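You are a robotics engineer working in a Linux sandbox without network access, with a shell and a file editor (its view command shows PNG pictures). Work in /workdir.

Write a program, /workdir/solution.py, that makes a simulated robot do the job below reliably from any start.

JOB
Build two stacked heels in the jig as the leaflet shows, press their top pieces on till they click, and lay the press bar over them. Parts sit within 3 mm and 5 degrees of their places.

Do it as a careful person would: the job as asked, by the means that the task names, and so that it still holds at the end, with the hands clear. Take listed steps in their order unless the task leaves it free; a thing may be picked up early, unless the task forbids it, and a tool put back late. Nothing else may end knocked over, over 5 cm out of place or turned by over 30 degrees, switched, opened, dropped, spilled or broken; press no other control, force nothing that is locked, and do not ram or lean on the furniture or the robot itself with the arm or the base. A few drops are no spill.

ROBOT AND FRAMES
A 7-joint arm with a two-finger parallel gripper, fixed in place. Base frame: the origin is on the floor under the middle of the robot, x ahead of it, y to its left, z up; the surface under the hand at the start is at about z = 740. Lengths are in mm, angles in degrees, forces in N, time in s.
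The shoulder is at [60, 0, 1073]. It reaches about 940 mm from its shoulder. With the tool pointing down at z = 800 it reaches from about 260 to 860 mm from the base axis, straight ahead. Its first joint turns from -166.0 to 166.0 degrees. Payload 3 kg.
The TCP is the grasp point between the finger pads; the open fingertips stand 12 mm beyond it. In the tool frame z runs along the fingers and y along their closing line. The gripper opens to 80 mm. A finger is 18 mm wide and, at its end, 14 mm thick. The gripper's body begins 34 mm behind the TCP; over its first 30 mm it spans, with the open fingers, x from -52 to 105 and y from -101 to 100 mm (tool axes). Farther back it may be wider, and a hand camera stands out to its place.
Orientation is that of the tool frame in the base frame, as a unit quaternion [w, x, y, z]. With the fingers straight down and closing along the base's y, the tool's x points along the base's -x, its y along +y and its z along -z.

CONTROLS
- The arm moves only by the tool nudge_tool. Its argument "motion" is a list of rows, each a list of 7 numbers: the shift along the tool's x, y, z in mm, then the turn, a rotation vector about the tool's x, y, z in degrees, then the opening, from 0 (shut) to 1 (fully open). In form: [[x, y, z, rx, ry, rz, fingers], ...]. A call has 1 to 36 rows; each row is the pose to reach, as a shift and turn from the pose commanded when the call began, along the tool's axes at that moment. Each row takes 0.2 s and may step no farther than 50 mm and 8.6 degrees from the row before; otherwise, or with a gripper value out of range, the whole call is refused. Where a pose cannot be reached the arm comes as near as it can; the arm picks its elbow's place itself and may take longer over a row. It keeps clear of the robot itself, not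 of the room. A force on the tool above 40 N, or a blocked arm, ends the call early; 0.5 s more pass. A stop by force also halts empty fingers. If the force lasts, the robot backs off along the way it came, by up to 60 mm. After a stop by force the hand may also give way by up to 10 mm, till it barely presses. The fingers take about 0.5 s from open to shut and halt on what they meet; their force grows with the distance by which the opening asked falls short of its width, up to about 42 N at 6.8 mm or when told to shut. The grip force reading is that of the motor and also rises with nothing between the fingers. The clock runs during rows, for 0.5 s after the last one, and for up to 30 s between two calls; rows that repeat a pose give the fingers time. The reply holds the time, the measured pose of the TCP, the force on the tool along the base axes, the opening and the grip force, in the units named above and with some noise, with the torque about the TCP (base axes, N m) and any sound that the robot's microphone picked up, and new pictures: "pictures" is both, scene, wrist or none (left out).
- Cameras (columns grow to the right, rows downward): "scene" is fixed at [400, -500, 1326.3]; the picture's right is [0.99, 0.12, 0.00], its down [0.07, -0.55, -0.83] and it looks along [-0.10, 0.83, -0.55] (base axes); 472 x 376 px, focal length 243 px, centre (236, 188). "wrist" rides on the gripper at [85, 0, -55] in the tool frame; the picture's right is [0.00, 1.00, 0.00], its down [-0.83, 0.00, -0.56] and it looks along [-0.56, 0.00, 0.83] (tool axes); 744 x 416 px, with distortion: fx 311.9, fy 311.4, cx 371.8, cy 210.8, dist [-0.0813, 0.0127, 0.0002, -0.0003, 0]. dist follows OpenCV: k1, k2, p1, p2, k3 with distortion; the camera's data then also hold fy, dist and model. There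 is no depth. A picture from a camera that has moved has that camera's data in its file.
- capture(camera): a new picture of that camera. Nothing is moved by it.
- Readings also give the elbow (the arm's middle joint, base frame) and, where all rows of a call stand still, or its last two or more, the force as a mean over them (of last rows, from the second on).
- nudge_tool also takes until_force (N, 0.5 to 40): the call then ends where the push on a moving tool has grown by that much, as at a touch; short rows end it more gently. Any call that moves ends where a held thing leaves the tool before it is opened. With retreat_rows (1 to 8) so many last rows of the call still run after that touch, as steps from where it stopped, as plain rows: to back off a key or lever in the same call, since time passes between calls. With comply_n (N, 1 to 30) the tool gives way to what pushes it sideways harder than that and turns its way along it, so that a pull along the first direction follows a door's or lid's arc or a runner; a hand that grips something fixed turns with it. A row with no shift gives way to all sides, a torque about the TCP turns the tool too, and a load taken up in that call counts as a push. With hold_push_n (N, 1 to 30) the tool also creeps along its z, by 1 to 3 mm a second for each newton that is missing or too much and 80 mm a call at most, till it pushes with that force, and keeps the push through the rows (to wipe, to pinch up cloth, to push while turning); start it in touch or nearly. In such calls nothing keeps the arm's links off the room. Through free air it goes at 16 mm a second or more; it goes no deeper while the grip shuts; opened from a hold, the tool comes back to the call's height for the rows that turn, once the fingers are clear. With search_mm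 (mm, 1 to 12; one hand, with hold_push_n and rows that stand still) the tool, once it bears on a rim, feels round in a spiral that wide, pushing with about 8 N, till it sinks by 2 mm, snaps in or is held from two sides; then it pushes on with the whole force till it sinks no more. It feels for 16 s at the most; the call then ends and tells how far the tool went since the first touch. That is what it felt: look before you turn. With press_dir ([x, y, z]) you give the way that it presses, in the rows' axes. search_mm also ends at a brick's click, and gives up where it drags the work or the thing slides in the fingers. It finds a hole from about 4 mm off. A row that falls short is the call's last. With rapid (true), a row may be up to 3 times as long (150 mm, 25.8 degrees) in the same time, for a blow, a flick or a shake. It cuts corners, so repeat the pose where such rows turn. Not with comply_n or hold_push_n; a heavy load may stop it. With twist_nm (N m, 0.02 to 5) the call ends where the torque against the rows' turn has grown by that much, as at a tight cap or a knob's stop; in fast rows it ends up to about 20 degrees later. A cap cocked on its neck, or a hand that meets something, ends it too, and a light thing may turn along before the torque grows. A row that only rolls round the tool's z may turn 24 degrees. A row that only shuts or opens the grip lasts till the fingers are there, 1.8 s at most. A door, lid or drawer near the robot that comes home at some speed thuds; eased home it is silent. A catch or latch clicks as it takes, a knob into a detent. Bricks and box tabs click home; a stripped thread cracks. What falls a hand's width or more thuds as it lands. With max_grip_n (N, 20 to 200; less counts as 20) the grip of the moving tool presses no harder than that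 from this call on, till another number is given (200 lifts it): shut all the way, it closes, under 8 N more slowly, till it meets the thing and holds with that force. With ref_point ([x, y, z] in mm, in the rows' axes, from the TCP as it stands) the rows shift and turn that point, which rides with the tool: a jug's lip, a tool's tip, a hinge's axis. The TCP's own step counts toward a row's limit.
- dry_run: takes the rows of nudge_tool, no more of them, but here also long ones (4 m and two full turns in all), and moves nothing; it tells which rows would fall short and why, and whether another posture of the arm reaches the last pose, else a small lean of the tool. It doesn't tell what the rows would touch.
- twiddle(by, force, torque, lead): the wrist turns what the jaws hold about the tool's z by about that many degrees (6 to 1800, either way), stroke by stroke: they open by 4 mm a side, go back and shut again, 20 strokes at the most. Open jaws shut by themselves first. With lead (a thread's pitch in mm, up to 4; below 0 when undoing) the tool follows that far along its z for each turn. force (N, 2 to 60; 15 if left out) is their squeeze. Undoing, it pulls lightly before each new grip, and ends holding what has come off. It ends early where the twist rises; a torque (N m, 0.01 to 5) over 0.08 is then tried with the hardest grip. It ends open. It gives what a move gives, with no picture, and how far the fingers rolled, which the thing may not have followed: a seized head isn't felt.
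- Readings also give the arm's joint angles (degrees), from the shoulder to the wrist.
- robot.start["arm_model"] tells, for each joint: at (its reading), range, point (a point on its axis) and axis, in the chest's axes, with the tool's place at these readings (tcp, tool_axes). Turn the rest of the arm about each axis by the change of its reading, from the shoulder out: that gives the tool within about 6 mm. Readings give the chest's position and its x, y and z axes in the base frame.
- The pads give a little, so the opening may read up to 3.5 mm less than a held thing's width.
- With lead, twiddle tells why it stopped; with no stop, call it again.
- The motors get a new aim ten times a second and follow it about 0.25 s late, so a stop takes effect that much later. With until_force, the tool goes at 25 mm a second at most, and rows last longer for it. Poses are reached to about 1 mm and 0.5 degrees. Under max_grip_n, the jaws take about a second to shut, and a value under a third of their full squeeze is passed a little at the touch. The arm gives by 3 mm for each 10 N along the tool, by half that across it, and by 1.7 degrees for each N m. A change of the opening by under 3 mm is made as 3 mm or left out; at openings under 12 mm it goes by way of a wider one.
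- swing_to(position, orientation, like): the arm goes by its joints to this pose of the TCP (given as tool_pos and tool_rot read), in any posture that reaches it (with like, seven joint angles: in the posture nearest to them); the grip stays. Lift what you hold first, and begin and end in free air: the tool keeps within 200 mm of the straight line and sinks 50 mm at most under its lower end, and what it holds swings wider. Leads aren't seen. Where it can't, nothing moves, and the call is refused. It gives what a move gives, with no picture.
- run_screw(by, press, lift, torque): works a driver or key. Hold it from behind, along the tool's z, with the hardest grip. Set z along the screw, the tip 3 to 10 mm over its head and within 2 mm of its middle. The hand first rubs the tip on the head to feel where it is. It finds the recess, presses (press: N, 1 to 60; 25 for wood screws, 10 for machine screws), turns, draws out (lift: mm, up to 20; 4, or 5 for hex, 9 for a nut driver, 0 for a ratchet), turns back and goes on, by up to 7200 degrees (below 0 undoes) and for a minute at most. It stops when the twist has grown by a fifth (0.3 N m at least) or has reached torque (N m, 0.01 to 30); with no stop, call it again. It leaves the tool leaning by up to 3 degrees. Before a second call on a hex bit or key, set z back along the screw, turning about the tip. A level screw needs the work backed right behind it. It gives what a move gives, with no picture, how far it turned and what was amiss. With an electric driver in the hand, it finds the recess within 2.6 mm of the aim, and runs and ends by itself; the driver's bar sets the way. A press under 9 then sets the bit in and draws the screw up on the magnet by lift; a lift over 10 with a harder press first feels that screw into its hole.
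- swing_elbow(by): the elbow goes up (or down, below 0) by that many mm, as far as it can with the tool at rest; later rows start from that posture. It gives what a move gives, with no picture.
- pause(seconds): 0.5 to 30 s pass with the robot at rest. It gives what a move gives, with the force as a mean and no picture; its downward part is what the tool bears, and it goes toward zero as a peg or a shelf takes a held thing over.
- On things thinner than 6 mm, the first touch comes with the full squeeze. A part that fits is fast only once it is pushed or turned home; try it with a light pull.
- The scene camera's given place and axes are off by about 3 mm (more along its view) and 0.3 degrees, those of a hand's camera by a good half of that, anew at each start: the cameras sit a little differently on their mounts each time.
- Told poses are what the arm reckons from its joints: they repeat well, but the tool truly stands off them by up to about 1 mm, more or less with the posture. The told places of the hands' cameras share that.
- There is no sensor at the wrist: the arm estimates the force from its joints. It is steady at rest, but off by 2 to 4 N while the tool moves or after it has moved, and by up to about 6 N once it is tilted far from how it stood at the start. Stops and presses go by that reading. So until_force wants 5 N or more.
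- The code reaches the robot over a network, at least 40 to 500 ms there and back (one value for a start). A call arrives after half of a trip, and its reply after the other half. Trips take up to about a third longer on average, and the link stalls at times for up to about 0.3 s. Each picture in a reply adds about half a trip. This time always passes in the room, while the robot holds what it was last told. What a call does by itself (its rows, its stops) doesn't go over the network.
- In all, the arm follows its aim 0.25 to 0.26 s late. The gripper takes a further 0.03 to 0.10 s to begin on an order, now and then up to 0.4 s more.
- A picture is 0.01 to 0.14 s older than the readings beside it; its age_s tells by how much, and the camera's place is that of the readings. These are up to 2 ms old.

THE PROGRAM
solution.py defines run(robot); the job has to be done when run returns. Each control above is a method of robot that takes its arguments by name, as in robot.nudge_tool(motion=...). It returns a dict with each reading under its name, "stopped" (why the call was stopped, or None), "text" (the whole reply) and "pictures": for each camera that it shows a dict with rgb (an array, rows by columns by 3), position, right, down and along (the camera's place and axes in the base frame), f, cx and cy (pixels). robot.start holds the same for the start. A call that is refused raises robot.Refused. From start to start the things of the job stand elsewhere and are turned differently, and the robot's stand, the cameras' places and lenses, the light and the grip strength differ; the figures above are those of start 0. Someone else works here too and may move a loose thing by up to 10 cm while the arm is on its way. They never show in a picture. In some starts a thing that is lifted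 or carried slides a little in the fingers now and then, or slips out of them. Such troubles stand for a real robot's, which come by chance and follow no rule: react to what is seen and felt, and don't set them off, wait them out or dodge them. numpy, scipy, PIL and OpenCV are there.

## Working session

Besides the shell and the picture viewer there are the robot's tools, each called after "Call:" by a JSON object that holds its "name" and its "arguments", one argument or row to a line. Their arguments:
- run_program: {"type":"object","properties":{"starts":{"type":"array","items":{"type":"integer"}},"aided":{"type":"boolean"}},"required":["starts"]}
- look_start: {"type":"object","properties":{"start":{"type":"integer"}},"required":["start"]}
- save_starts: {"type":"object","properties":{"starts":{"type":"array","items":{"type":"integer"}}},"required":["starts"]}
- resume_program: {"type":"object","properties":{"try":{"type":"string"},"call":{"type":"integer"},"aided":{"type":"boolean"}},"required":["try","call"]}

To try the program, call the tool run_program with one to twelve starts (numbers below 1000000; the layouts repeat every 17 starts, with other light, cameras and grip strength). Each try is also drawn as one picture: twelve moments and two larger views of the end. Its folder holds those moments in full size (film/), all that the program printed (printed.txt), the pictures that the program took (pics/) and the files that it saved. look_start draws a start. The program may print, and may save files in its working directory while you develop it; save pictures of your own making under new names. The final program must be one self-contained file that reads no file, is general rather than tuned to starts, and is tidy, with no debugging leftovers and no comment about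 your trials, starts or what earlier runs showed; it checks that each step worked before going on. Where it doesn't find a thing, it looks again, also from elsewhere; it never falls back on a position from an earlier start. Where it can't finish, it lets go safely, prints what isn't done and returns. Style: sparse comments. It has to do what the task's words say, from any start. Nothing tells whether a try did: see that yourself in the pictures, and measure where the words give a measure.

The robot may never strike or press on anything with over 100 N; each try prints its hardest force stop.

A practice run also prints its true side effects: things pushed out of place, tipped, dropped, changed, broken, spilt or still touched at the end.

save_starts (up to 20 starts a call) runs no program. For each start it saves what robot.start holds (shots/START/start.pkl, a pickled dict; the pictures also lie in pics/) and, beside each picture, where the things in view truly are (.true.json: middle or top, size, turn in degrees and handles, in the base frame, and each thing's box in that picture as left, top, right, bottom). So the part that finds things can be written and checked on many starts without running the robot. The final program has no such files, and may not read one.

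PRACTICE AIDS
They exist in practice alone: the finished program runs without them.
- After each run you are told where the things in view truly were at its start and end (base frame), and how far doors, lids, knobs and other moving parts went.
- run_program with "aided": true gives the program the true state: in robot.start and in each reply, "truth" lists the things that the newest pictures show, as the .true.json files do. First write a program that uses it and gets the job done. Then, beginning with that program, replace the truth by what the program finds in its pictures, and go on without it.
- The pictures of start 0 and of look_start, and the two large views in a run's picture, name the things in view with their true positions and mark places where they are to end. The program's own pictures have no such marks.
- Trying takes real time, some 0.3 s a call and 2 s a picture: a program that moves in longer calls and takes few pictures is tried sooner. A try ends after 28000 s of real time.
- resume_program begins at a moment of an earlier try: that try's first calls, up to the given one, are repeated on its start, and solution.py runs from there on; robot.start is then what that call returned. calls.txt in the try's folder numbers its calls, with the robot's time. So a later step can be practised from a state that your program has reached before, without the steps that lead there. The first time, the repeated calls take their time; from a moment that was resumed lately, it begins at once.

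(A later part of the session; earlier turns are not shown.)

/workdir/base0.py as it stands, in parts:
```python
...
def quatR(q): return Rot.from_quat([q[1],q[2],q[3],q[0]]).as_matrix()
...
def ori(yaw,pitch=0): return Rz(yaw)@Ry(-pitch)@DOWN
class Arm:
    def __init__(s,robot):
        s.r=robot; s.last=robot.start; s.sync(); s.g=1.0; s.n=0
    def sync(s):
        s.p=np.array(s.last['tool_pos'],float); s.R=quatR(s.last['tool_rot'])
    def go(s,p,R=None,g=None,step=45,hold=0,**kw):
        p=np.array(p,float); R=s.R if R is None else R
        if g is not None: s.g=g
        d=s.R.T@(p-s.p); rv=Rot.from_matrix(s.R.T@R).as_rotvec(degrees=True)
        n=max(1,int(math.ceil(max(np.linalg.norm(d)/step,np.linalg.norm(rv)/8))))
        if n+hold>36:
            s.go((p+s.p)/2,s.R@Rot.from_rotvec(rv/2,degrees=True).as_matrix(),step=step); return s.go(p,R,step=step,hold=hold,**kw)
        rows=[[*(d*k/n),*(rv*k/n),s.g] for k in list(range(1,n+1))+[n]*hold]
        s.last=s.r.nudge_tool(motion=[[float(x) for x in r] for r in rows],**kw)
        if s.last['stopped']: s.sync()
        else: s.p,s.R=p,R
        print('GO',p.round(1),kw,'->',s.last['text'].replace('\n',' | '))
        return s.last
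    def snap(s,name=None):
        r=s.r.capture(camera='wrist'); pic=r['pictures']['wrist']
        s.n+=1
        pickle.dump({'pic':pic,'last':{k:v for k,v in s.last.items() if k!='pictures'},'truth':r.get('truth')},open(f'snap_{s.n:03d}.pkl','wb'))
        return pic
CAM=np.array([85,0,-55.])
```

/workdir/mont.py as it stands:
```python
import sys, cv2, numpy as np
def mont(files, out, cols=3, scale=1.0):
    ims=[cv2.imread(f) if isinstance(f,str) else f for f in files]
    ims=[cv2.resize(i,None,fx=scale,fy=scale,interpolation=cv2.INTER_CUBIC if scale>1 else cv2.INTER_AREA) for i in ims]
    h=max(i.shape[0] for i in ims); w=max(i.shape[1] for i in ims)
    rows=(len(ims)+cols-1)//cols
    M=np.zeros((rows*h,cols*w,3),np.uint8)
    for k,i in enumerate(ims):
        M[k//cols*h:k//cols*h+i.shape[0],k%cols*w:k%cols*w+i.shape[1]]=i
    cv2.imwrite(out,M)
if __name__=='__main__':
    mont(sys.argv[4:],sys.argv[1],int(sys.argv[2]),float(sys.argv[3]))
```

View /workdir/m1.png

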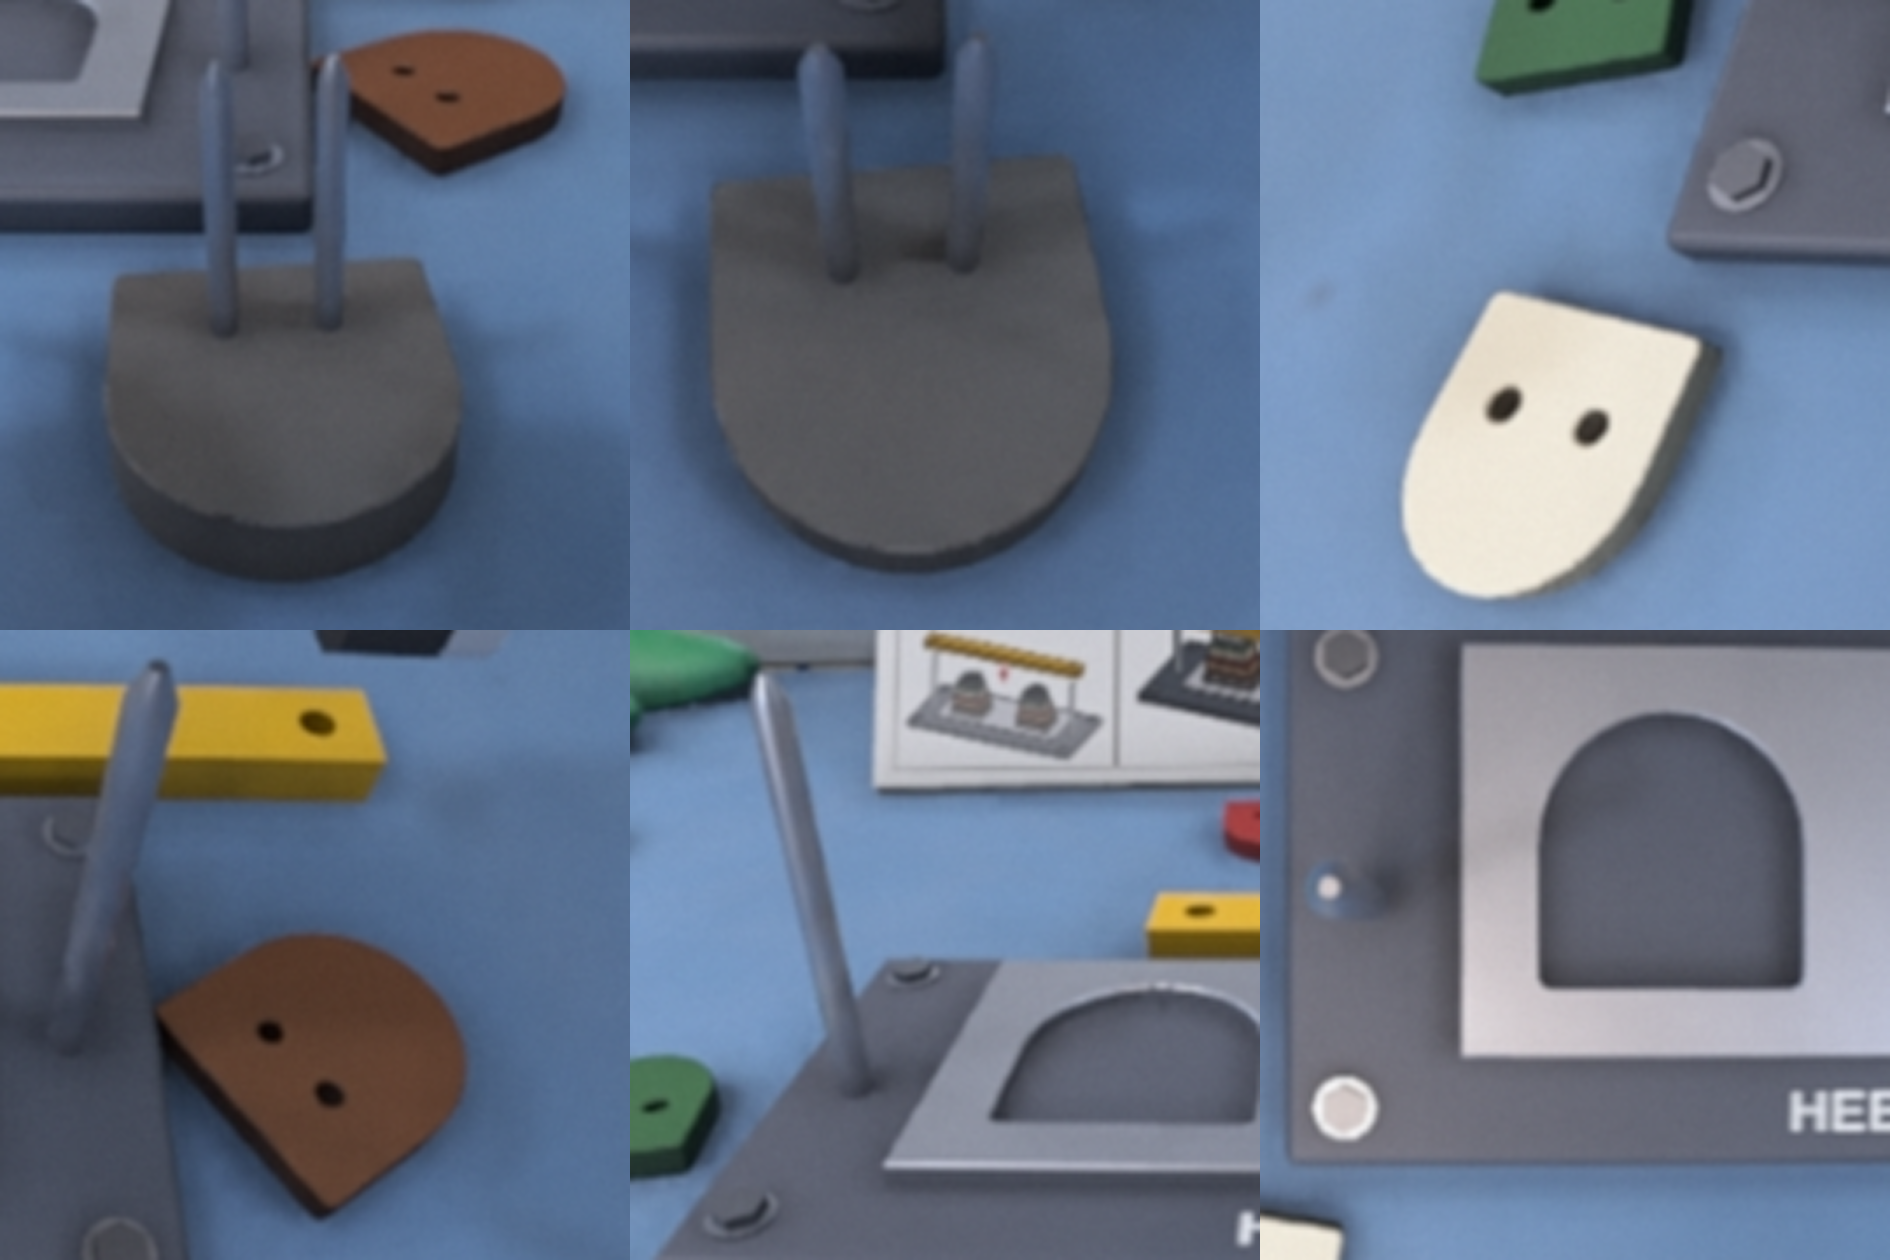

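```bash
cd /workdir; cat base0.py > solution.py; cat >> solution.py <<'E'
def run(robot):
    a=Arm(robot)
    def view(t,yaw,pitch,d):
        R=ori(yaw,pitch); al=R@np.array([-.5618,0,.8273])
        a.go(np.array(t)-al*d-R@CAM,R,hold=4); a.snap()
    J=np.array([545,435,750.])
    for yaw,pitch,d in [(46,-34,260),(46,0,250),(90,0,250),(136,0,250),(136,-30,260),(200,0,250),(100,-15,300),(0,0,250),(-44,0,250),(-44,-30,260)]:
        view(J,yaw,pitch,d)
    for t,y in [((352,509,750),56),((134,492,745),80),((226,446,745),70),((258,558,745),70),((155,633,745),80),((407,576,745),60),((403,721,745),60)]:
        a.go([a.p[0],a.p[1],920])
        view(t,y,-25,200); view(t,y-70,0,220); view(t,y+70,0,220)
    a.go([400,200,1100],ori(0))
    a.go([400,-200,1100],ori(0))
    sc=robot.start['pictures']['scene']
    c=sc['position']+sc['along']*300+sc['down']*90
    z=sc['down']
    for k,x in enumerate([-sc['right'],-sc['along'],sc['right']]):
        R=np.stack([x,np.cross(z,x),z],1); R=Rot.from_matrix(R).as_matrix()
        a.go(c,R,hold=3)
        r=robot.capture(camera='scene'); pickle.dump({'pic':r['pictures']['scene'],'last':{k:v for k,v in a.last.items() if k!='pictures'}},open(f'scene_{k}.pkl','wb'))
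E
```

```text
(no output)
```

Call:
{"name": "run_program", "arguments": {
  "starts": [0],
  "aided": true
}}

```text
start 0: the program ran to its end; ended at 141 s after 77 calls; force stops 0; side effects: none; picture: runs/004_start0/film.png
truly, at the start (base frame, mm): heel seat middle [352.0, 509.0, 773.0], turned -132.0 degrees; heel lift middle [134.0, 492.0, 744.0], turned -42.0 degrees; heel lift middle [403.0, 721.0, 744.0], turned -55.0 degrees; heel lift middle [407.0, 576.0, 744.0], turned 34.0 degrees; heel lift middle [155.0, 633.0, 744.0], turned -61.0 degrees; heel lift middle [258.0, 558.0, 744.0], turned -90.0 degrees; heel seat middle [705.0, 274.0, 773.0], turned 99.0 degrees; heel lift middle [421.0, 366.0, 744.0], turned -64.0 degrees; heel lift middle [855.0, 70.0, 744.0], turned 0.0 degrees; heel lift middle [850.0, 319.0, 744.0], turned 22.0 degrees; heel lift middle [817.0, 201.0, 744.0], turned 118.0 degrees; heel lift middle [627.0, 87.0, 744.0], turned -19.0 degrees; press bar middle [613.0, 481.0, 748.0], turned -44.0 degrees; top piece middle [226.0, 446.0, 745.0], turned -127.0 degrees; top piece middle [549.0, 258.0, 745.0], turned -175.0 degrees
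truly, at the end (base frame, mm): heel seat middle [352.0, 509.0, 773.0], turned -132.0 degrees; heel lift middle [421.0, 366.0, 744.0], turned -64.0 degrees; heel lift middle [855.0, 70.0, 744.0], turned 0.0 degrees; heel lift middle [817.0, 201.0, 744.0], turned 118.0 degrees; heel lift middle [627.0, 87.0, 744.0], turned -19.0 degrees; top piece middle [549.0, 258.0, 745.0], turned -175.0 degrees
contact_force: [-1.4, 1.5, 0.6] | moment: [0.06, -0.26, 0.07] | finger_gap: 80.0 | grasp_force: 0.0 | joint angles: [1.9, 11.3, 8.8, 111.1, 11.2, 57.5, -21.2] | elbow: [201.9, 16.9, 1367.1] | joints allow a turn about the tool's z of: [140.0, -190.0] | chest position: [0.1, 0.1, 1073.1] | chest axes: [[1.0, 0.0, -0.0001], [0.0, 1.0, 0.0], [0.0001, 0.0, 1.0]]
GO [ 400. -200. 1100.] {} -> clock: 129.9 | tool_pos: [816.2, -208.9, 956.6] | tool_rot: [0.01, -0.224, 0.97, 0.096] | contact_force: [1.1, 2.3, 2.5] | moment: [-0.12, 0.07, 0.01] | finger_gap: 80.0 | grasp_force: 0.1 | joint angles: [-18.3, 68.9, 0.7, 24.8, 9.4, 91.0, -44.3] | elbow: [368.0, -101.1, 1109.9] | out of reach, approached as far as the arm can: row 9 (row 9: the arm is stretched; short by 9.0 mm and 0.0 degrees) | joints allow a turn about the tool's z of: [160.0, -170.0] | chest position: [0.0, 0.1, 1073.1] | chest axes: [[1.0, 0.0, 0.0], [0.0, 1.0, 0.0], [0.0, 0.0, 1.0]]
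GO [ 375.8 -301.3 1085.4] {} -> clock: 133.0 | tool_pos: [838.1, -306.1, 921.4] | tool_rot: [0.097, -0.266, 0.941, -0.184] | contact_force: [1.3, 1.4, 0.2] | mean force: [1.79, 1.05, -0.52] | moment: [-0.01, 0.25, -0.05] | finger_gap: 80.0 | grasp_force: 0.1 | joint angles: [-14.3, 53.9, -9.1, 65.4, -5.8, 39.9, -46.2] | elbow: [351.0, -87.9, 1193.0] | joints allow a turn about the tool's z of: [180.0, -180.0] | chest position: [0.0, 0.1, 1073.1] | chest axes: [[1.0, 0.0, 0.0], [0.0, 1.0, 0.0], [0.0, 0.0, 1.0]]
GO [ 375.8 -301.3 1085.4] {} -> clock: 136.8 | tool_pos: [838.0, -306.3, 922.1] | tool_rot: [0.063, 0.853, -0.479, 0.198] | contact_force: [0.4, 2.7, 0.5] | mean force: [0.46, 2.36, 0.46] | moment: [-0.16, 0.05, -0.26] | finger_gap: 80.0 | grasp_force: 0.0 | joint angles: [-24.3, 53.8, 6.4, 64.8, -23.2, 41.8, -128.1] | elbow: [340.1, -115.9, 1193.9] | joints allow a turn about the tool's z of: [270.0, -90.0] | chest position: [0.0, 0.1, 1073.1] | chest axes: [[1.0, 0.0, 0.0], [0.0, 1.0, 0.0], [0.0, 0.0, 1.0]]
GO [ 375.8 -301.3 1085.4] {} -> clock: 140.6 | tool_pos: [838.1, -306.1, 922.1] | tool_rot: [0.186, 0.942, 0.264, 0.096] | contact_force: [-0.4, 1.2, 0.0] | mean force: [-0.27, 1.09, 0.02] | moment: [0.03, -0.12, -0.09] | finger_gap: 80.0 | grasp_force: 0.0 | joint angles: [-38.9, 58.4, 31.7, 62.9, -49.3, 48.5, -208.4] | elbow: [324.9, -159.1, 1179.2] | joints allow a turn about the tool's z of: [360.0, 0.0] | chest position: [0.0, 0.1, 1073.1] | chest axes: [[1.0, 0.0, 0.0], [0.0, 1.0, 0.0], [0.0, 0.0, 1.0]]
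```

```bash
cd /workdir; sed -e 's/| chest.*//' -e 's/| contact_force.*grasp_force: [0-9.]*//' -e 's/| elbow: [^|]*//' -e 's/| joints allow.*//' -e 's/| tool_rot[^|]*//' runs/004_start0/printed.txt | cut -c1-260
```

```text
GO [572.  463.  916.9] {} -> clock: 2.5 | tool_pos: [559.5, 460.8, 923.1] | joint angles: [43.0, 69.7, -0.2, 26.6, -0.7, 116.0, -0.7] | out of reach, approached as far as the arm can: row 8 (row 8: the arm is stretched; short by 15.0 mm and 3.0 degrees) 
GO [506.5 395.1 901.8] {} -> clock: 5.5 | tool_pos: [491.8, 396.4, 905.8] | joint angles: [43.7, 18.5, -1.0, 120.7, -0.8, 39.1, -0.2] 
GO [545.  379.6 901.8] {} -> clock: 8.2 | tool_pos: [529.2, 378.8, 907.0] | joint angles: [33.7, 20.8, 5.4, 116.9, -3.6, 40.6, -46.1] 
GO [584.9 396.5 901.8] {} -> clock: 11.0 | tool_pos: [570.1, 394.1, 908.5] | joint angles: [25.9, 27.4, 12.9, 106.8, -8.9, 45.1, -90.0] 
GO [525.5 453.9 919.2] {} -> clock: 13.4 | tool_pos: [512.6, 453.8, 924.8] | joint angles: [50.7, 28.1, 1.5, 102.7, -37.2, 58.7, -58.6] 
GO [597.1 454.  901.8] {} -> clock: 16.8 | tool_pos: [584.4, 451.1, 909.0] | joint angles: [21.9, 36.4, 22.4, 94.1, -17.6, 51.1, -146.6] 
GO [550.3 404.8 958.2] {} -> clock: 20.9 | tool_pos: [533.8, 403.0, 963.7] | joint angles: [41.0, 22.9, 3.0, 102.4, -15.6, 62.8, -45.4] 
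GO [489.6 435.  901.8] {} -> clock: 25.1 | tool_pos: [476.0, 435.9, 906.5] | joint angles: [51.1, 20.8, -4.8, 117.0, 1.5, 40.5, 47.7] 
GO [505.1 473.5 901.8] {} -> clock: 27.9 | tool_pos: [493.1, 473.9, 906.7] | joint angles: [59.6, 27.1, -12.8, 107.6, 7.0, 44.4, 89.7] 
GO [564.5 416.1 919.2] {} -> clock: 30.3 | tool_pos: [549.8, 414.1, 925.2] | joint angles: [35.8, 28.4, -2.7, 102.0, 36.0, 59.5, 58.0] 
GO [564.5 416.1 920. ] {} -> clock: 31.2 | tool_pos: [549.7, 414.1, 926.6] | joint angles: [35.8, 28.3, -2.7, 102.0, 36.0, 59.6, 58.0] 
GO [364.2 527.1 861.7] {} -> clock: 35.2 | tool_pos: [356.2, 534.1, 863.6] | joint angles: [52.5, 39.3, 9.8, 90.4, -4.2, 74.3, 9.9] 
GO [314.6 518.3 877. ] {} -> clock: 38.8 | tool_pos: [305.2, 527.0, 877.0] | joint angles: [68.3, 21.1, -3.1, 121.8, -0.1, 35.6, 81.8] 
GO [374.7 477.8 877. ] {} -> clock: 44.0 | tool_pos: [363.6, 484.4, 878.8] | joint angles: [40.1, 20.6, 17.8, 123.7, -12.5, 35.8, -56.9] 
GO [374.7 477.8 920. ] {} -> clock: 45.0 | tool_pos: [362.5, 483.1, 921.3] | joint angles: [38.8, 15.5, 19.6, 123.5, -9.6, 40.7, -58.9] 
GO [137.8 513.6 856.7] {} -> clock: 47.8 | tool_pos: [129.0, 529.3, 852.1] | joint angles: [63.9, 30.1, 19.9, 110.1, -9.8, 66.1, 12.2] 
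GO [ 96.  485.3 872. ] {} -> clock: 51.3 | tool_pos: [85.8, 502.9, 865.9] | joint angles: [75.2, 12.9, 11.5, 137.5, -8.4, 29.2, 85.9] 
GO [167.4 472.7 872. ] {} -> clock: 56.5 | tool_pos: [156.9, 487.1, 867.6] | joint angles: [50.7, 13.0, 26.9, 138.7, -14.7, 29.3, -57.9] 
GO [167.4 472.7 920. ] {} -> clock: 57.7 | tool_pos: [155.0, 486.6, 915.4] | joint angles: [48.7, 5.7, 30.1, 138.6, -7.2, 35.5, -63.1] 
GO [233.5 466.6 856.7] {} -> clock: 61.3 | tool_pos: [222.7, 479.0, 854.1] | joint angles: [54.7, 25.3, 17.3, 117.0, -7.9, 63.0, 9.3] 
GO [187.4 446.  872. ] {} -> clock: 64.9 | tool_pos: [175.6, 460.3, 868.3] | joint angles: [64.8, 8.8, 10.7, 143.2, -7.0, 27.3, 83.8] 
GO [255.6 421.2 872. ] {} -> clock: 70.0 | tool_pos: [242.7, 432.8, 869.5] | joint angles: [46.4, 8.2, 19.9, 144.4, -9.3, 26.6, -63.3] 
GO [255.6 421.2 920. ] {} -> clock: 71.2 | tool_pos: [241.0, 431.7, 918.0] | joint angles: [45.6, 0.5, 21.8, 144.2, -2.8, 33.7, -67.9] 
GO [265.5 578.6 856.7] {} -> clock: 74.6 | tool_pos: [259.4, 589.5, 856.6] | joint angles: [61.0, 42.5, 13.0, 86.5, -8.3, 75.8, 8.8] 
GO [219.4 558.  872. ] {} -> clock: 78.2 | tool_pos: [212.4, 570.8, 870.1] | joint angles: [73.1, 23.2, 2.2, 119.6, -3.5, 36.0, 80.0] 
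GO [287.6 533.2 872. ] {} -> clock: 83.4 | tool_pos: [279.1, 543.0, 872.1] | joint angles: [44.2, 24.4, 24.1, 120.4, -18.3, 37.0, -56.7] 
GO [287.6 533.2 920. ] {} -> clock: 84.6 | tool_pos: [277.0, 542.0, 920.2] | joint angles: [42.2, 18.8, 26.8, 120.3, -14.3, 42.2, -59.3] 
GO [158.8 654.6 856.7] {} -> clock: 87.8 | tool_pos: [156.0, 669.9, 854.6] | joint angles: [71.9, 55.4, 15.9, 64.2, -11.8, 86.2, 10.0] 
GO [117.  626.3 872. ] {} -> clock: 91.3 | tool_pos: [112.9, 643.3, 868.8] | joint angles: [82.5, 31.1, 3.3, 106.3, -4.9, 41.9, 81.4] 
GO [188.4 613.7 872. ] {} -> clock: 96.5 | tool_pos: [183.5, 627.4, 870.5] | joint angles: [52.5, 33.8, 28.7, 107.1, -24.6, 44.2, -52.8] 
GO [188.4 613.7 920. ] {} -> clock: 97.7 | tool_pos: [182.6, 627.0, 917.7] | joint angles: [50.8, 29.1, 31.2, 106.8, -21.6, 48.8, -54.7] 
GO [417.9 595.  856.7] {} -> clock: 101.5 | tool_pos: [412.2, 600.2, 861.4] | joint angles: [54.2, 59.1, 9.9, 55.2, -7.9, 89.7, 5.3] 
GO [369.  582.7 872. ] {} -> clock: 105.1 | tool_pos: [362.5, 589.3, 875.4] | joint angles: [65.8, 32.8, -3.1, 102.4, 0.9, 43.6, 74.8] 
GO [431.8 546.4 872. ] {} -> clock: 110.2 | tool_pos: [423.6, 550.3, 876.5] | joint angles: [36.6, 34.4, 22.2, 102.8, -19.2, 44.8, -59.0] 
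GO [431.8 546.4 920. ] {} -> clock: 111.4 | tool_pos: [422.6, 549.7, 924.2] | joint angles: [35.3, 29.8, 24.1, 102.5, -16.9, 49.5, -60.4] 
GO [413.9 740.  856.7] {} -> clock: 113.5 | tool_pos: [417.0, 664.5, 888.3] | joint angles: [59.1, 71.5, 12.5, 29.2, -15.1, 94.0, -21.1] | out of reach, approached as far as the arm can: row 7 (row 7: the arm is stretched; short by 23.0 mm and 8.0 degrees) 
GO [365.  727.7 872. ] {} -> clock: 117.2 | tool_pos: [379.5, 630.0, 898.2] | joint angles: [59.4, 34.7, 3.2, 97.6, 7.5, 38.9, 40.4] 
GO [427.8 691.4 872. ] {} -> clock: 122.3 | tool_pos: [451.3, 624.7, 895.2] | joint angles: [33.1, 44.7, 29.5, 87.6, -18.2, 44.6, -90.3] 
GO [ 400.  200. 1100.] {} -> clock: 126.5 | tool_pos: [646.1, 136.2, 1027.7] | joint angles: [1.9, 11.3, 8.8, 111.1, 11.2, 57.5, -21.2] 
GO [ 400. -200. 1100.] {} -> clock: 129.9 | tool_pos: [816.2, -208.9, 956.6] | joint angles: [-18.3, 68.9, 0.7, 24.8, 9.4, 91.0, -44.3] | out of reach, approached as far as the arm can: row 9 (row 9: the arm is stretched; short by 9.0 mm and 0.0 degrees) 
GO [ 375.8 -301.3 1085.4] {} -> clock: 133.0 | tool_pos: [838.1, -306.1, 921.4] | joint angles: [-14.3, 53.9, -9.1, 65.4, -5.8, 39.9, -46.2] 
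GO [ 375.8 -301.3 1085.4] {} -> clock: 136.8 | tool_pos: [838.0, -306.3, 922.1] | joint angles: [-24.3, 53.8, 6.4, 64.8, -23.2, 41.8, -128.1] 
GO [ 375.8 -301.3 1085.4] {} -> clock: 140.6 | tool_pos: [838.1, -306.1, 922.1] | joint angles: [-38.9, 58.4, 31.7, 62.9, -49.3, 48.5, -208.4] 
```

```bash
cd /workdir; python3 - <<'E'
s=open('base0.py').read()
s=s.replace("""        if s.last['stopped']: s.sync()
        else: s.p,s.R=p,R
        print('GO',p.round(1),kw,'->',s.last['text'].replace('\\n',' | '))""","""        s.sync()
        print('GO',p.round(1),kw,'->',' | '.join(l for l in s.last['text'].split('\\n') if not l.startswith(('chest','elbow','joints allow'))))""")
open('base0.py','w').write(s)
E
cat base0.py > solution.py; cat >> solution.py <<'E'
def run(robot):
    a=Arm(robot)
    a.go([400,200,1100],ori(0))
    a.go([400,-200,1100],ori(0))
    sc=robot.start['pictures']['scene']
    c=sc['position']+sc['along']*300+sc['down']*110
    z=sc['down']
    def snap(k):
        r=robot.capture(camera='scene'); pickle.dump({'pic':r['pictures']['scene'],'last':{k:v for k,v in a.last.items() if k!='pictures'}},open(f'scene_{k}.pkl','wb'))
    for k,x in enumerate([sc['along'],-sc['right'],-sc['along']]):
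        R=np.stack([x,np.cross(z,x),z],1); R=Rot.from_matrix(R).as_matrix()
        a.go(c,R,hold=3)
        snap(k)
        a.go(sc['position']+sc['along']*200+sc['down']*34,R,hold=3)
        snap(k+3)
        a.go(c,R)
    a.go([500,0,1000],ori(0))
    for i in range(4):
        print(robot.pause(seconds=0.5)['tool_pos'])
    for i in range(3):
        a.go([500,0,1000],ori(0),hold=2)
    for i in range(3):
        a.go([502,1,1000],ori(0.5),hold=2)
    print(robot.dry_run(motion=[[-200,0,0,0,0,0,1],[-500,0,200,0,0,0,1]]))
    print(robot.dry_run(motion=[[-200,0,0,0,0,0,1]]))
    print(robot.capture(camera='wrist').keys())
E
```

```text
(no output)
```

Call:
{"name": "run_program", "arguments": {
  "starts": [0]
}}

```text
start 0: the program ran to its end; ended at 41 s after 31 calls; force stops 0; side effects: none; picture: runs/005_start0/film.png
truly, at the start (base frame, mm): heel seat middle [352.0, 509.0, 773.0], turned -132.0 degrees; heel lift middle [134.0, 492.0, 744.0], turned -42.0 degrees; heel lift middle [403.0, 721.0, 744.0], turned -55.0 degrees; heel lift middle [407.0, 576.0, 744.0], turned 34.0 degrees; heel lift middle [155.0, 633.0, 744.0], turned -61.0 degrees; heel lift middle [258.0, 558.0, 744.0], turned -90.0 degrees; heel seat middle [705.0, 274.0, 773.0], turned 99.0 degrees; heel lift middle [421.0, 366.0, 744.0], turned -64.0 degrees; heel lift middle [855.0, 70.0, 744.0], turned 0.0 degrees; heel lift middle [850.0, 319.0, 744.0], turned 22.0 degrees; heel lift middle [817.0, 201.0, 744.0], turned 118.0 degrees; heel lift middle [627.0, 87.0, 744.0], turned -19.0 degrees; press bar middle [613.0, 481.0, 748.0], turned -44.0 degrees; top piece middle [226.0, 446.0, 745.0], turned -127.0 degrees; top piece middle [549.0, 258.0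, 745.0], turned -175.0 degrees
truly, at the end (base frame, mm): heel seat middle [352.0, 509.0, 773.0], turned -132.0 degrees; heel lift middle [134.0, 492.0, 744.0], turned -42.0 degrees; heel lift middle [403.0, 721.0, 744.0], turned -55.0 degrees; heel lift middle [155.0, 633.0, 744.0], turned -61.0 degrees; heel lift middle [258.0, 558.0, 744.0], turned -90.0 degrees; heel seat middle [705.0, 274.0, 773.0], turned 99.0 degrees; heel lift middle [421.0, 366.0, 744.0], turned -64.0 degrees; heel lift middle [855.0, 70.0, 744.0], turned 0.0 degrees; heel lift middle [850.0, 319.0, 744.0], turned 22.0 degrees; heel lift middle [817.0, 201.0, 744.0], turned 118.0 degrees; heel lift middle [627.0, 87.0, 744.0], turned -19.0 degrees; press bar middle [613.0, 481.0, 748.0], turned -44.0 degrees; top piece middle [226.0, 446.0, 745.0], turned -127.0 degrees; top piece middle [549.0, 258.0, 745.0], turned -175.0 degrees
rasp_force: 0.1 | joint angles: [27.2, -14.8, -27.1, 144.1, -8.5, 49.2, 6.6]
[500.2, 0.4, 1002.7]
[500.2, 0.4, 1002.7]
[500.2, 0.4, 1002.7]
[500.2, 0.4, 1002.7]
GO [ 500.    0. 1000.] {} -> clock: 34.2 | tool_pos: [500.3, -0.6, 999.9] | tool_rot: [0.002, 0.001, 1.0, 0.002] | contact_force: [1.1, 0.5, 0.7] | mean force: [1.01, 0.44, 0.62] | moment: [0.1, -0.05, 0.0] | finger_gap: 80.0 | grasp_force: 0.0 | joint angles: [27.2, -14.5, -27.2, 144.3, -8.4, 48.8, 6.4]
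GO [ 500.    0. 1000.] {} -> clock: 35.5 | tool_pos: [500.4, -0.6, 1000.0] | tool_rot: [-0.003, 0.001, 1.0, 0.002] | contact_force: [0.3, 0.9, 0.5] | mean force: [0.41, 0.78, 0.52] | moment: [0.14, -0.19, -0.08] | finger_gap: 80.0 | grasp_force: 0.0 | joint angles: [27.2, -14.2, -27.2, 143.9, -8.3, 49.4, 6.3]
GO [ 500.    0. 1000.] {} -> clock: 36.7 | tool_pos: [500.0, 0.8, 999.9] | tool_rot: [0.0, -0.003, 1.0, -0.003] | contact_force: [-0.1, 0.4, -0.4] | mean force: [0.13, 0.54, -0.18] | moment: [0.27, -0.12, -0.08] | finger_gap: 80.0 | grasp_force: 0.1 | joint angles: [27.1, -14.4, -26.8, 144.3, -9.1, 49.0, 6.7]
GO [ 502.    1. 1000.] {} -> clock: 37.9 | tool_pos: [501.4, 0.7, 1000.0] | tool_rot: [0.0, -0.003, 1.0, -0.003] | contact_force: [-0.6, 1.6, 0.0] | mean force: [-0.5, 1.39, -0.05] | moment: [0.1, -0.09, -0.03] | finger_gap: 80.0 | grasp_force: 0.1 | joint angles: [27.2, -14.2, -26.9, 144.0, -8.9, 49.0, 6.6]
GO [ 502.    1. 1000.] {} -> clock: 39.1 | tool_pos: [502.5, 0.9, 999.9] | tool_rot: [-0.001, -0.006, 1.0, 0.002] | contact_force: [-0.2, 1.1, -0.3] | mean force: [0.02, 1.07, -0.11] | moment: [0.06, -0.1, -0.02] | finger_gap: 80.0 | grasp_force: 0.1 | joint angles: [27.4, -14.0, -27.2, 143.8, -8.2, 49.0, 5.5]
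GO [ 502.    1. 1000.] {} -> clock: 40.3 | tool_pos: [501.6, 0.6, 999.8] | tool_rot: [-0.001, -0.002, 1.0, 0.002] | contact_force: [0.0, 0.6, -0.7] | mean force: [-0.06, 0.67, -0.63] | moment: [0.14, -0.02, -0.02] | finger_gap: 80.0 | grasp_force: 0.0 | joint angles: [27.2, -14.2, -27.1, 144.0, -8.3, 49.0, 6.1]
{'stopped': None, 'text': 'would fall short: row 2 (row 2: the arm is stretched; short by 162.0 mm and 0.0 degrees; no clear posture reaches the last pose from here)', 'would fall short': 'row 2 (row 2: the arm is stretched; short by 162.0 mm and 0.0 degrees; no clear posture reaches the last pose from here)', 'pictures': {}}
{'stopped': None, 'text': 'every row is in reach', 'every row is in reach': '', 'pictures': {}}
dict_keys(['stopped', 'text', 'taken', 'pictures'])
```

```bash
cd /workdir; cut -c1-330 runs/005_start0/printed.txt | head -13; cat > g.py <<'E'
import pickle,cv2,numpy as np
from base0 import *
from mont import mont
out=[]
for k in range(6):
    d=pickle.load(open(f'runs/005_start0/scene_{k}.pkl','rb'));p=d['pic'];R=quatR(d['last']['tool_rot']);t=np.array(d['last']['tool_pos'])
    S=3 if k<3 else 2
    def pr(P):
        P=np.array(P,float)@R.T+t-p['position']; z=P@p['along']
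        return np.stack([p['cx']+p['f']*(P@p['right'])/z,p['cy']+p['f']*(P@p['down'])/z],-1)*S
    im=cv2.resize(p['rgb'][...,::-1],None,fx=S,fy=S,interpolation=cv2.INTER_CUBIC)
    ax=0 if k%3==1 else 1
    for a in range(-120,121,20):
        for z in range(-160,21,20):
            P=[0,0,z];P[ax]=a
            cv2.circle(im,tuple(pr(P).astype(int)),2 if a%100 and z%100 else 3,(0,0,255) if a%100 and z%100 else (0,255,0),-1)
    c=pr([0,0,-70]).astype(int)
    out.append(im[max(0,c[1]-330):c[1]+330,c[0]-330:c[0]+330])
mont(out,'m1.png',3,1)
E
python3 g.py
```

```text
GO [ 400.  200. 1100.] {} -> clock: 1.8 | tool_pos: [399.5, 199.9, 1099.8] | tool_rot: [-0.001, -0.001, 1.0, 0.002] | contact_force: [-1.1, 2.0, 0.5] | moment: [0.07, -0.23, -0.06] | finger_gap: 80.0 | grasp_force: 0.2 | joint angles: [45.0, -29.3, -13.1, 142.8, -6.7, 65.9, 36.2]
GO [ 400. -200. 1100.] {} -> clock: 4.3 | tool_pos: [399.2, -200.1, 1101.7] | tool_rot: [0.0, 0.0, 1.0, 0.001] | contact_force: [-0.1, 0.4, 1.1] | moment: [-0.02, -0.1, 0.06] | finger_gap: 80.0 | grasp_force: 0.1 | joint angles: [24.3, -42.9, -46.1, 140.8, -30.5, 74.5, -4.1]
GO [ 377.1 -312.2 1068.8] {} -> clock: 8.0 | tool_pos: [377.5, -312.2, 1069.3] | tool_rot: [0.218, 0.634, 0.717, -0.193] | contact_force: [0.7, 1.5, -0.4] | mean force: [0.64, 1.39, -0.31] | moment: [-0.03, 0.06, -0.07] | finger_gap: 80.0 | grasp_force: 0.1 | joint angles: [-9.8, -30.3, -28.8, 151.7, -58.5, 44.9, 84.5]
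GO [ 382.1 -353.2 1187.4] {} -> clock: 9.9 | tool_pos: [382.1, -353.1, 1187.4] | tool_rot: [0.216, 0.636, 0.715, -0.193] | contact_force: [-0.2, 1.1, -1.6] | mean force: [-0.14, 0.91, -1.13] | moment: [-0.01, 0.09, -0.08] | finger_gap: 80.0 | grasp_force: 0.1 | joint angles: [-6.1, -32.9, -29.4, 136.6, -49.3, 58.0, 70.7]
GO [ 377.1 -312.2 1068.8] {} -> clock: 11.3 | tool_pos: [376.4, -311.6, 1069.0] | tool_rot: [0.216, 0.634, 0.717, -0.191] | contact_force: [0.3, 0.1, 0.1] | moment: [0.13, -0.02, -0.02] | finger_gap: 80.0 | grasp_force: 0.0 | joint angles: [-8.7, -30.7, -29.8, 151.7, -58.6, 45.5, 84.6]
GO [ 377.1 -312.2 1068.8] {} -> clock: 14.9 | tool_pos: [378.2, -312.6, 1068.7] | tool_rot: [0.019, -0.058, 0.956, -0.287] | contact_force: [0.1, 1.9, -1.1] | mean force: [0.2, 1.64, -1.37] | moment: [0.0, -0.06, -0.09] | finger_gap: 80.0 | grasp_force: 0.1 | joint angles: [1.7, -33.8, -38.6, 150.8, -63.7, 50.4, -2.4]
GO [ 382.1 -353.2 1187.4] {} -> clock: 16.9 | tool_pos: [381.7, -352.9, 1188.0] | tool_rot: [0.019, -0.058, 0.955, -0.289] | contact_force: [0.6, 1.0, 0.3] | mean force: [0.27, 1.05, 0.04] | moment: [0.03, -0.09, 0.0] | finger_gap: 80.0 | grasp_force: 0.1 | joint angles: [4.4, -37.0, -37.0, 136.1, -55.2, 62.8, -16.0]
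GO [ 377.1 -312.2 1068.8] {} -> clock: 18.2 | tool_pos: [376.3, -313.0, 1068.4] | tool_rot: [0.014, -0.059, 0.955, -0.291] | contact_force: [-0.3, 0.5, 0.6] | moment: [0.15, -0.02, 0.04] | finger_gap: 80.0 | grasp_force: 0.1 | joint angles: [2.2, -34.1, -38.9, 150.9, -64.7, 51.2, -1.8]
GO [ 377.1 -312.2 1068.8] {} -> clock: 21.9 | tool_pos: [377.9, -311.8, 1069.2] | tool_rot: [0.19, 0.715, -0.636, 0.217] | contact_force: [-0.5, -1.1, -0.4] | mean force: [-0.41, -0.96, -0.08] | moment: [0.15, -0.19, -0.12] | finger_gap: 80.0 | grasp_force: 0.1 | joint angles: [11.8, -39.4, -46.4, 150.2, -69.2, 57.4, -89.1]
GO [ 382.1 -353.2 1187.4] {} -> clock: 23.8 | tool_pos: [382.1, -353.7, 1187.1] | tool_rot: [0.19, 0.717, -0.636, 0.216] | contact_force: [0.2, 1.4, -0.6] | mean force: [-0.06, 0.98, -0.03] | moment: [-0.09, -0.12, -0.06] | finger_gap: 80.0 | grasp_force: 0.1 | joint angles: [13.4, -41.3, -42.7, 135.2, -60.2, 68.2, -103.0]
GO [ 377.1 -312.2 1068.8] {} -> clock: 25.2 | tool_pos: [376.4, -312.0, 1068.3] | tool_rot: [0.194, 0.718, -0.632, 0.216] | contact_force: [-0.1, 0.7, 0.6] | moment: [0.12, 0.01, -0.07] | finger_gap: 80.0 | grasp_force: 0.0 | joint angles: [11.6, -39.4, -46.3, 150.4, -69.6, 57.4, -89.6]
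GO [ 500.    0. 1000.] {} -> clock: 28.6 | tool_pos: [500.4, 0.7, 1002.7] | tool_rot: [0.002, 0.001, 1.0, 0.002] | contact_force: [-0.1, 0.4, -0.6] | moment: [0.1, -0.18, -0.02] | finger_gap: 80.0 | grasp_force: 0.1 | joint angles: [27.2, -14.8, -27.1, 144.1, -8.5, 49.2, 6.6]
[500.2, 0.4, 1002.7]
```

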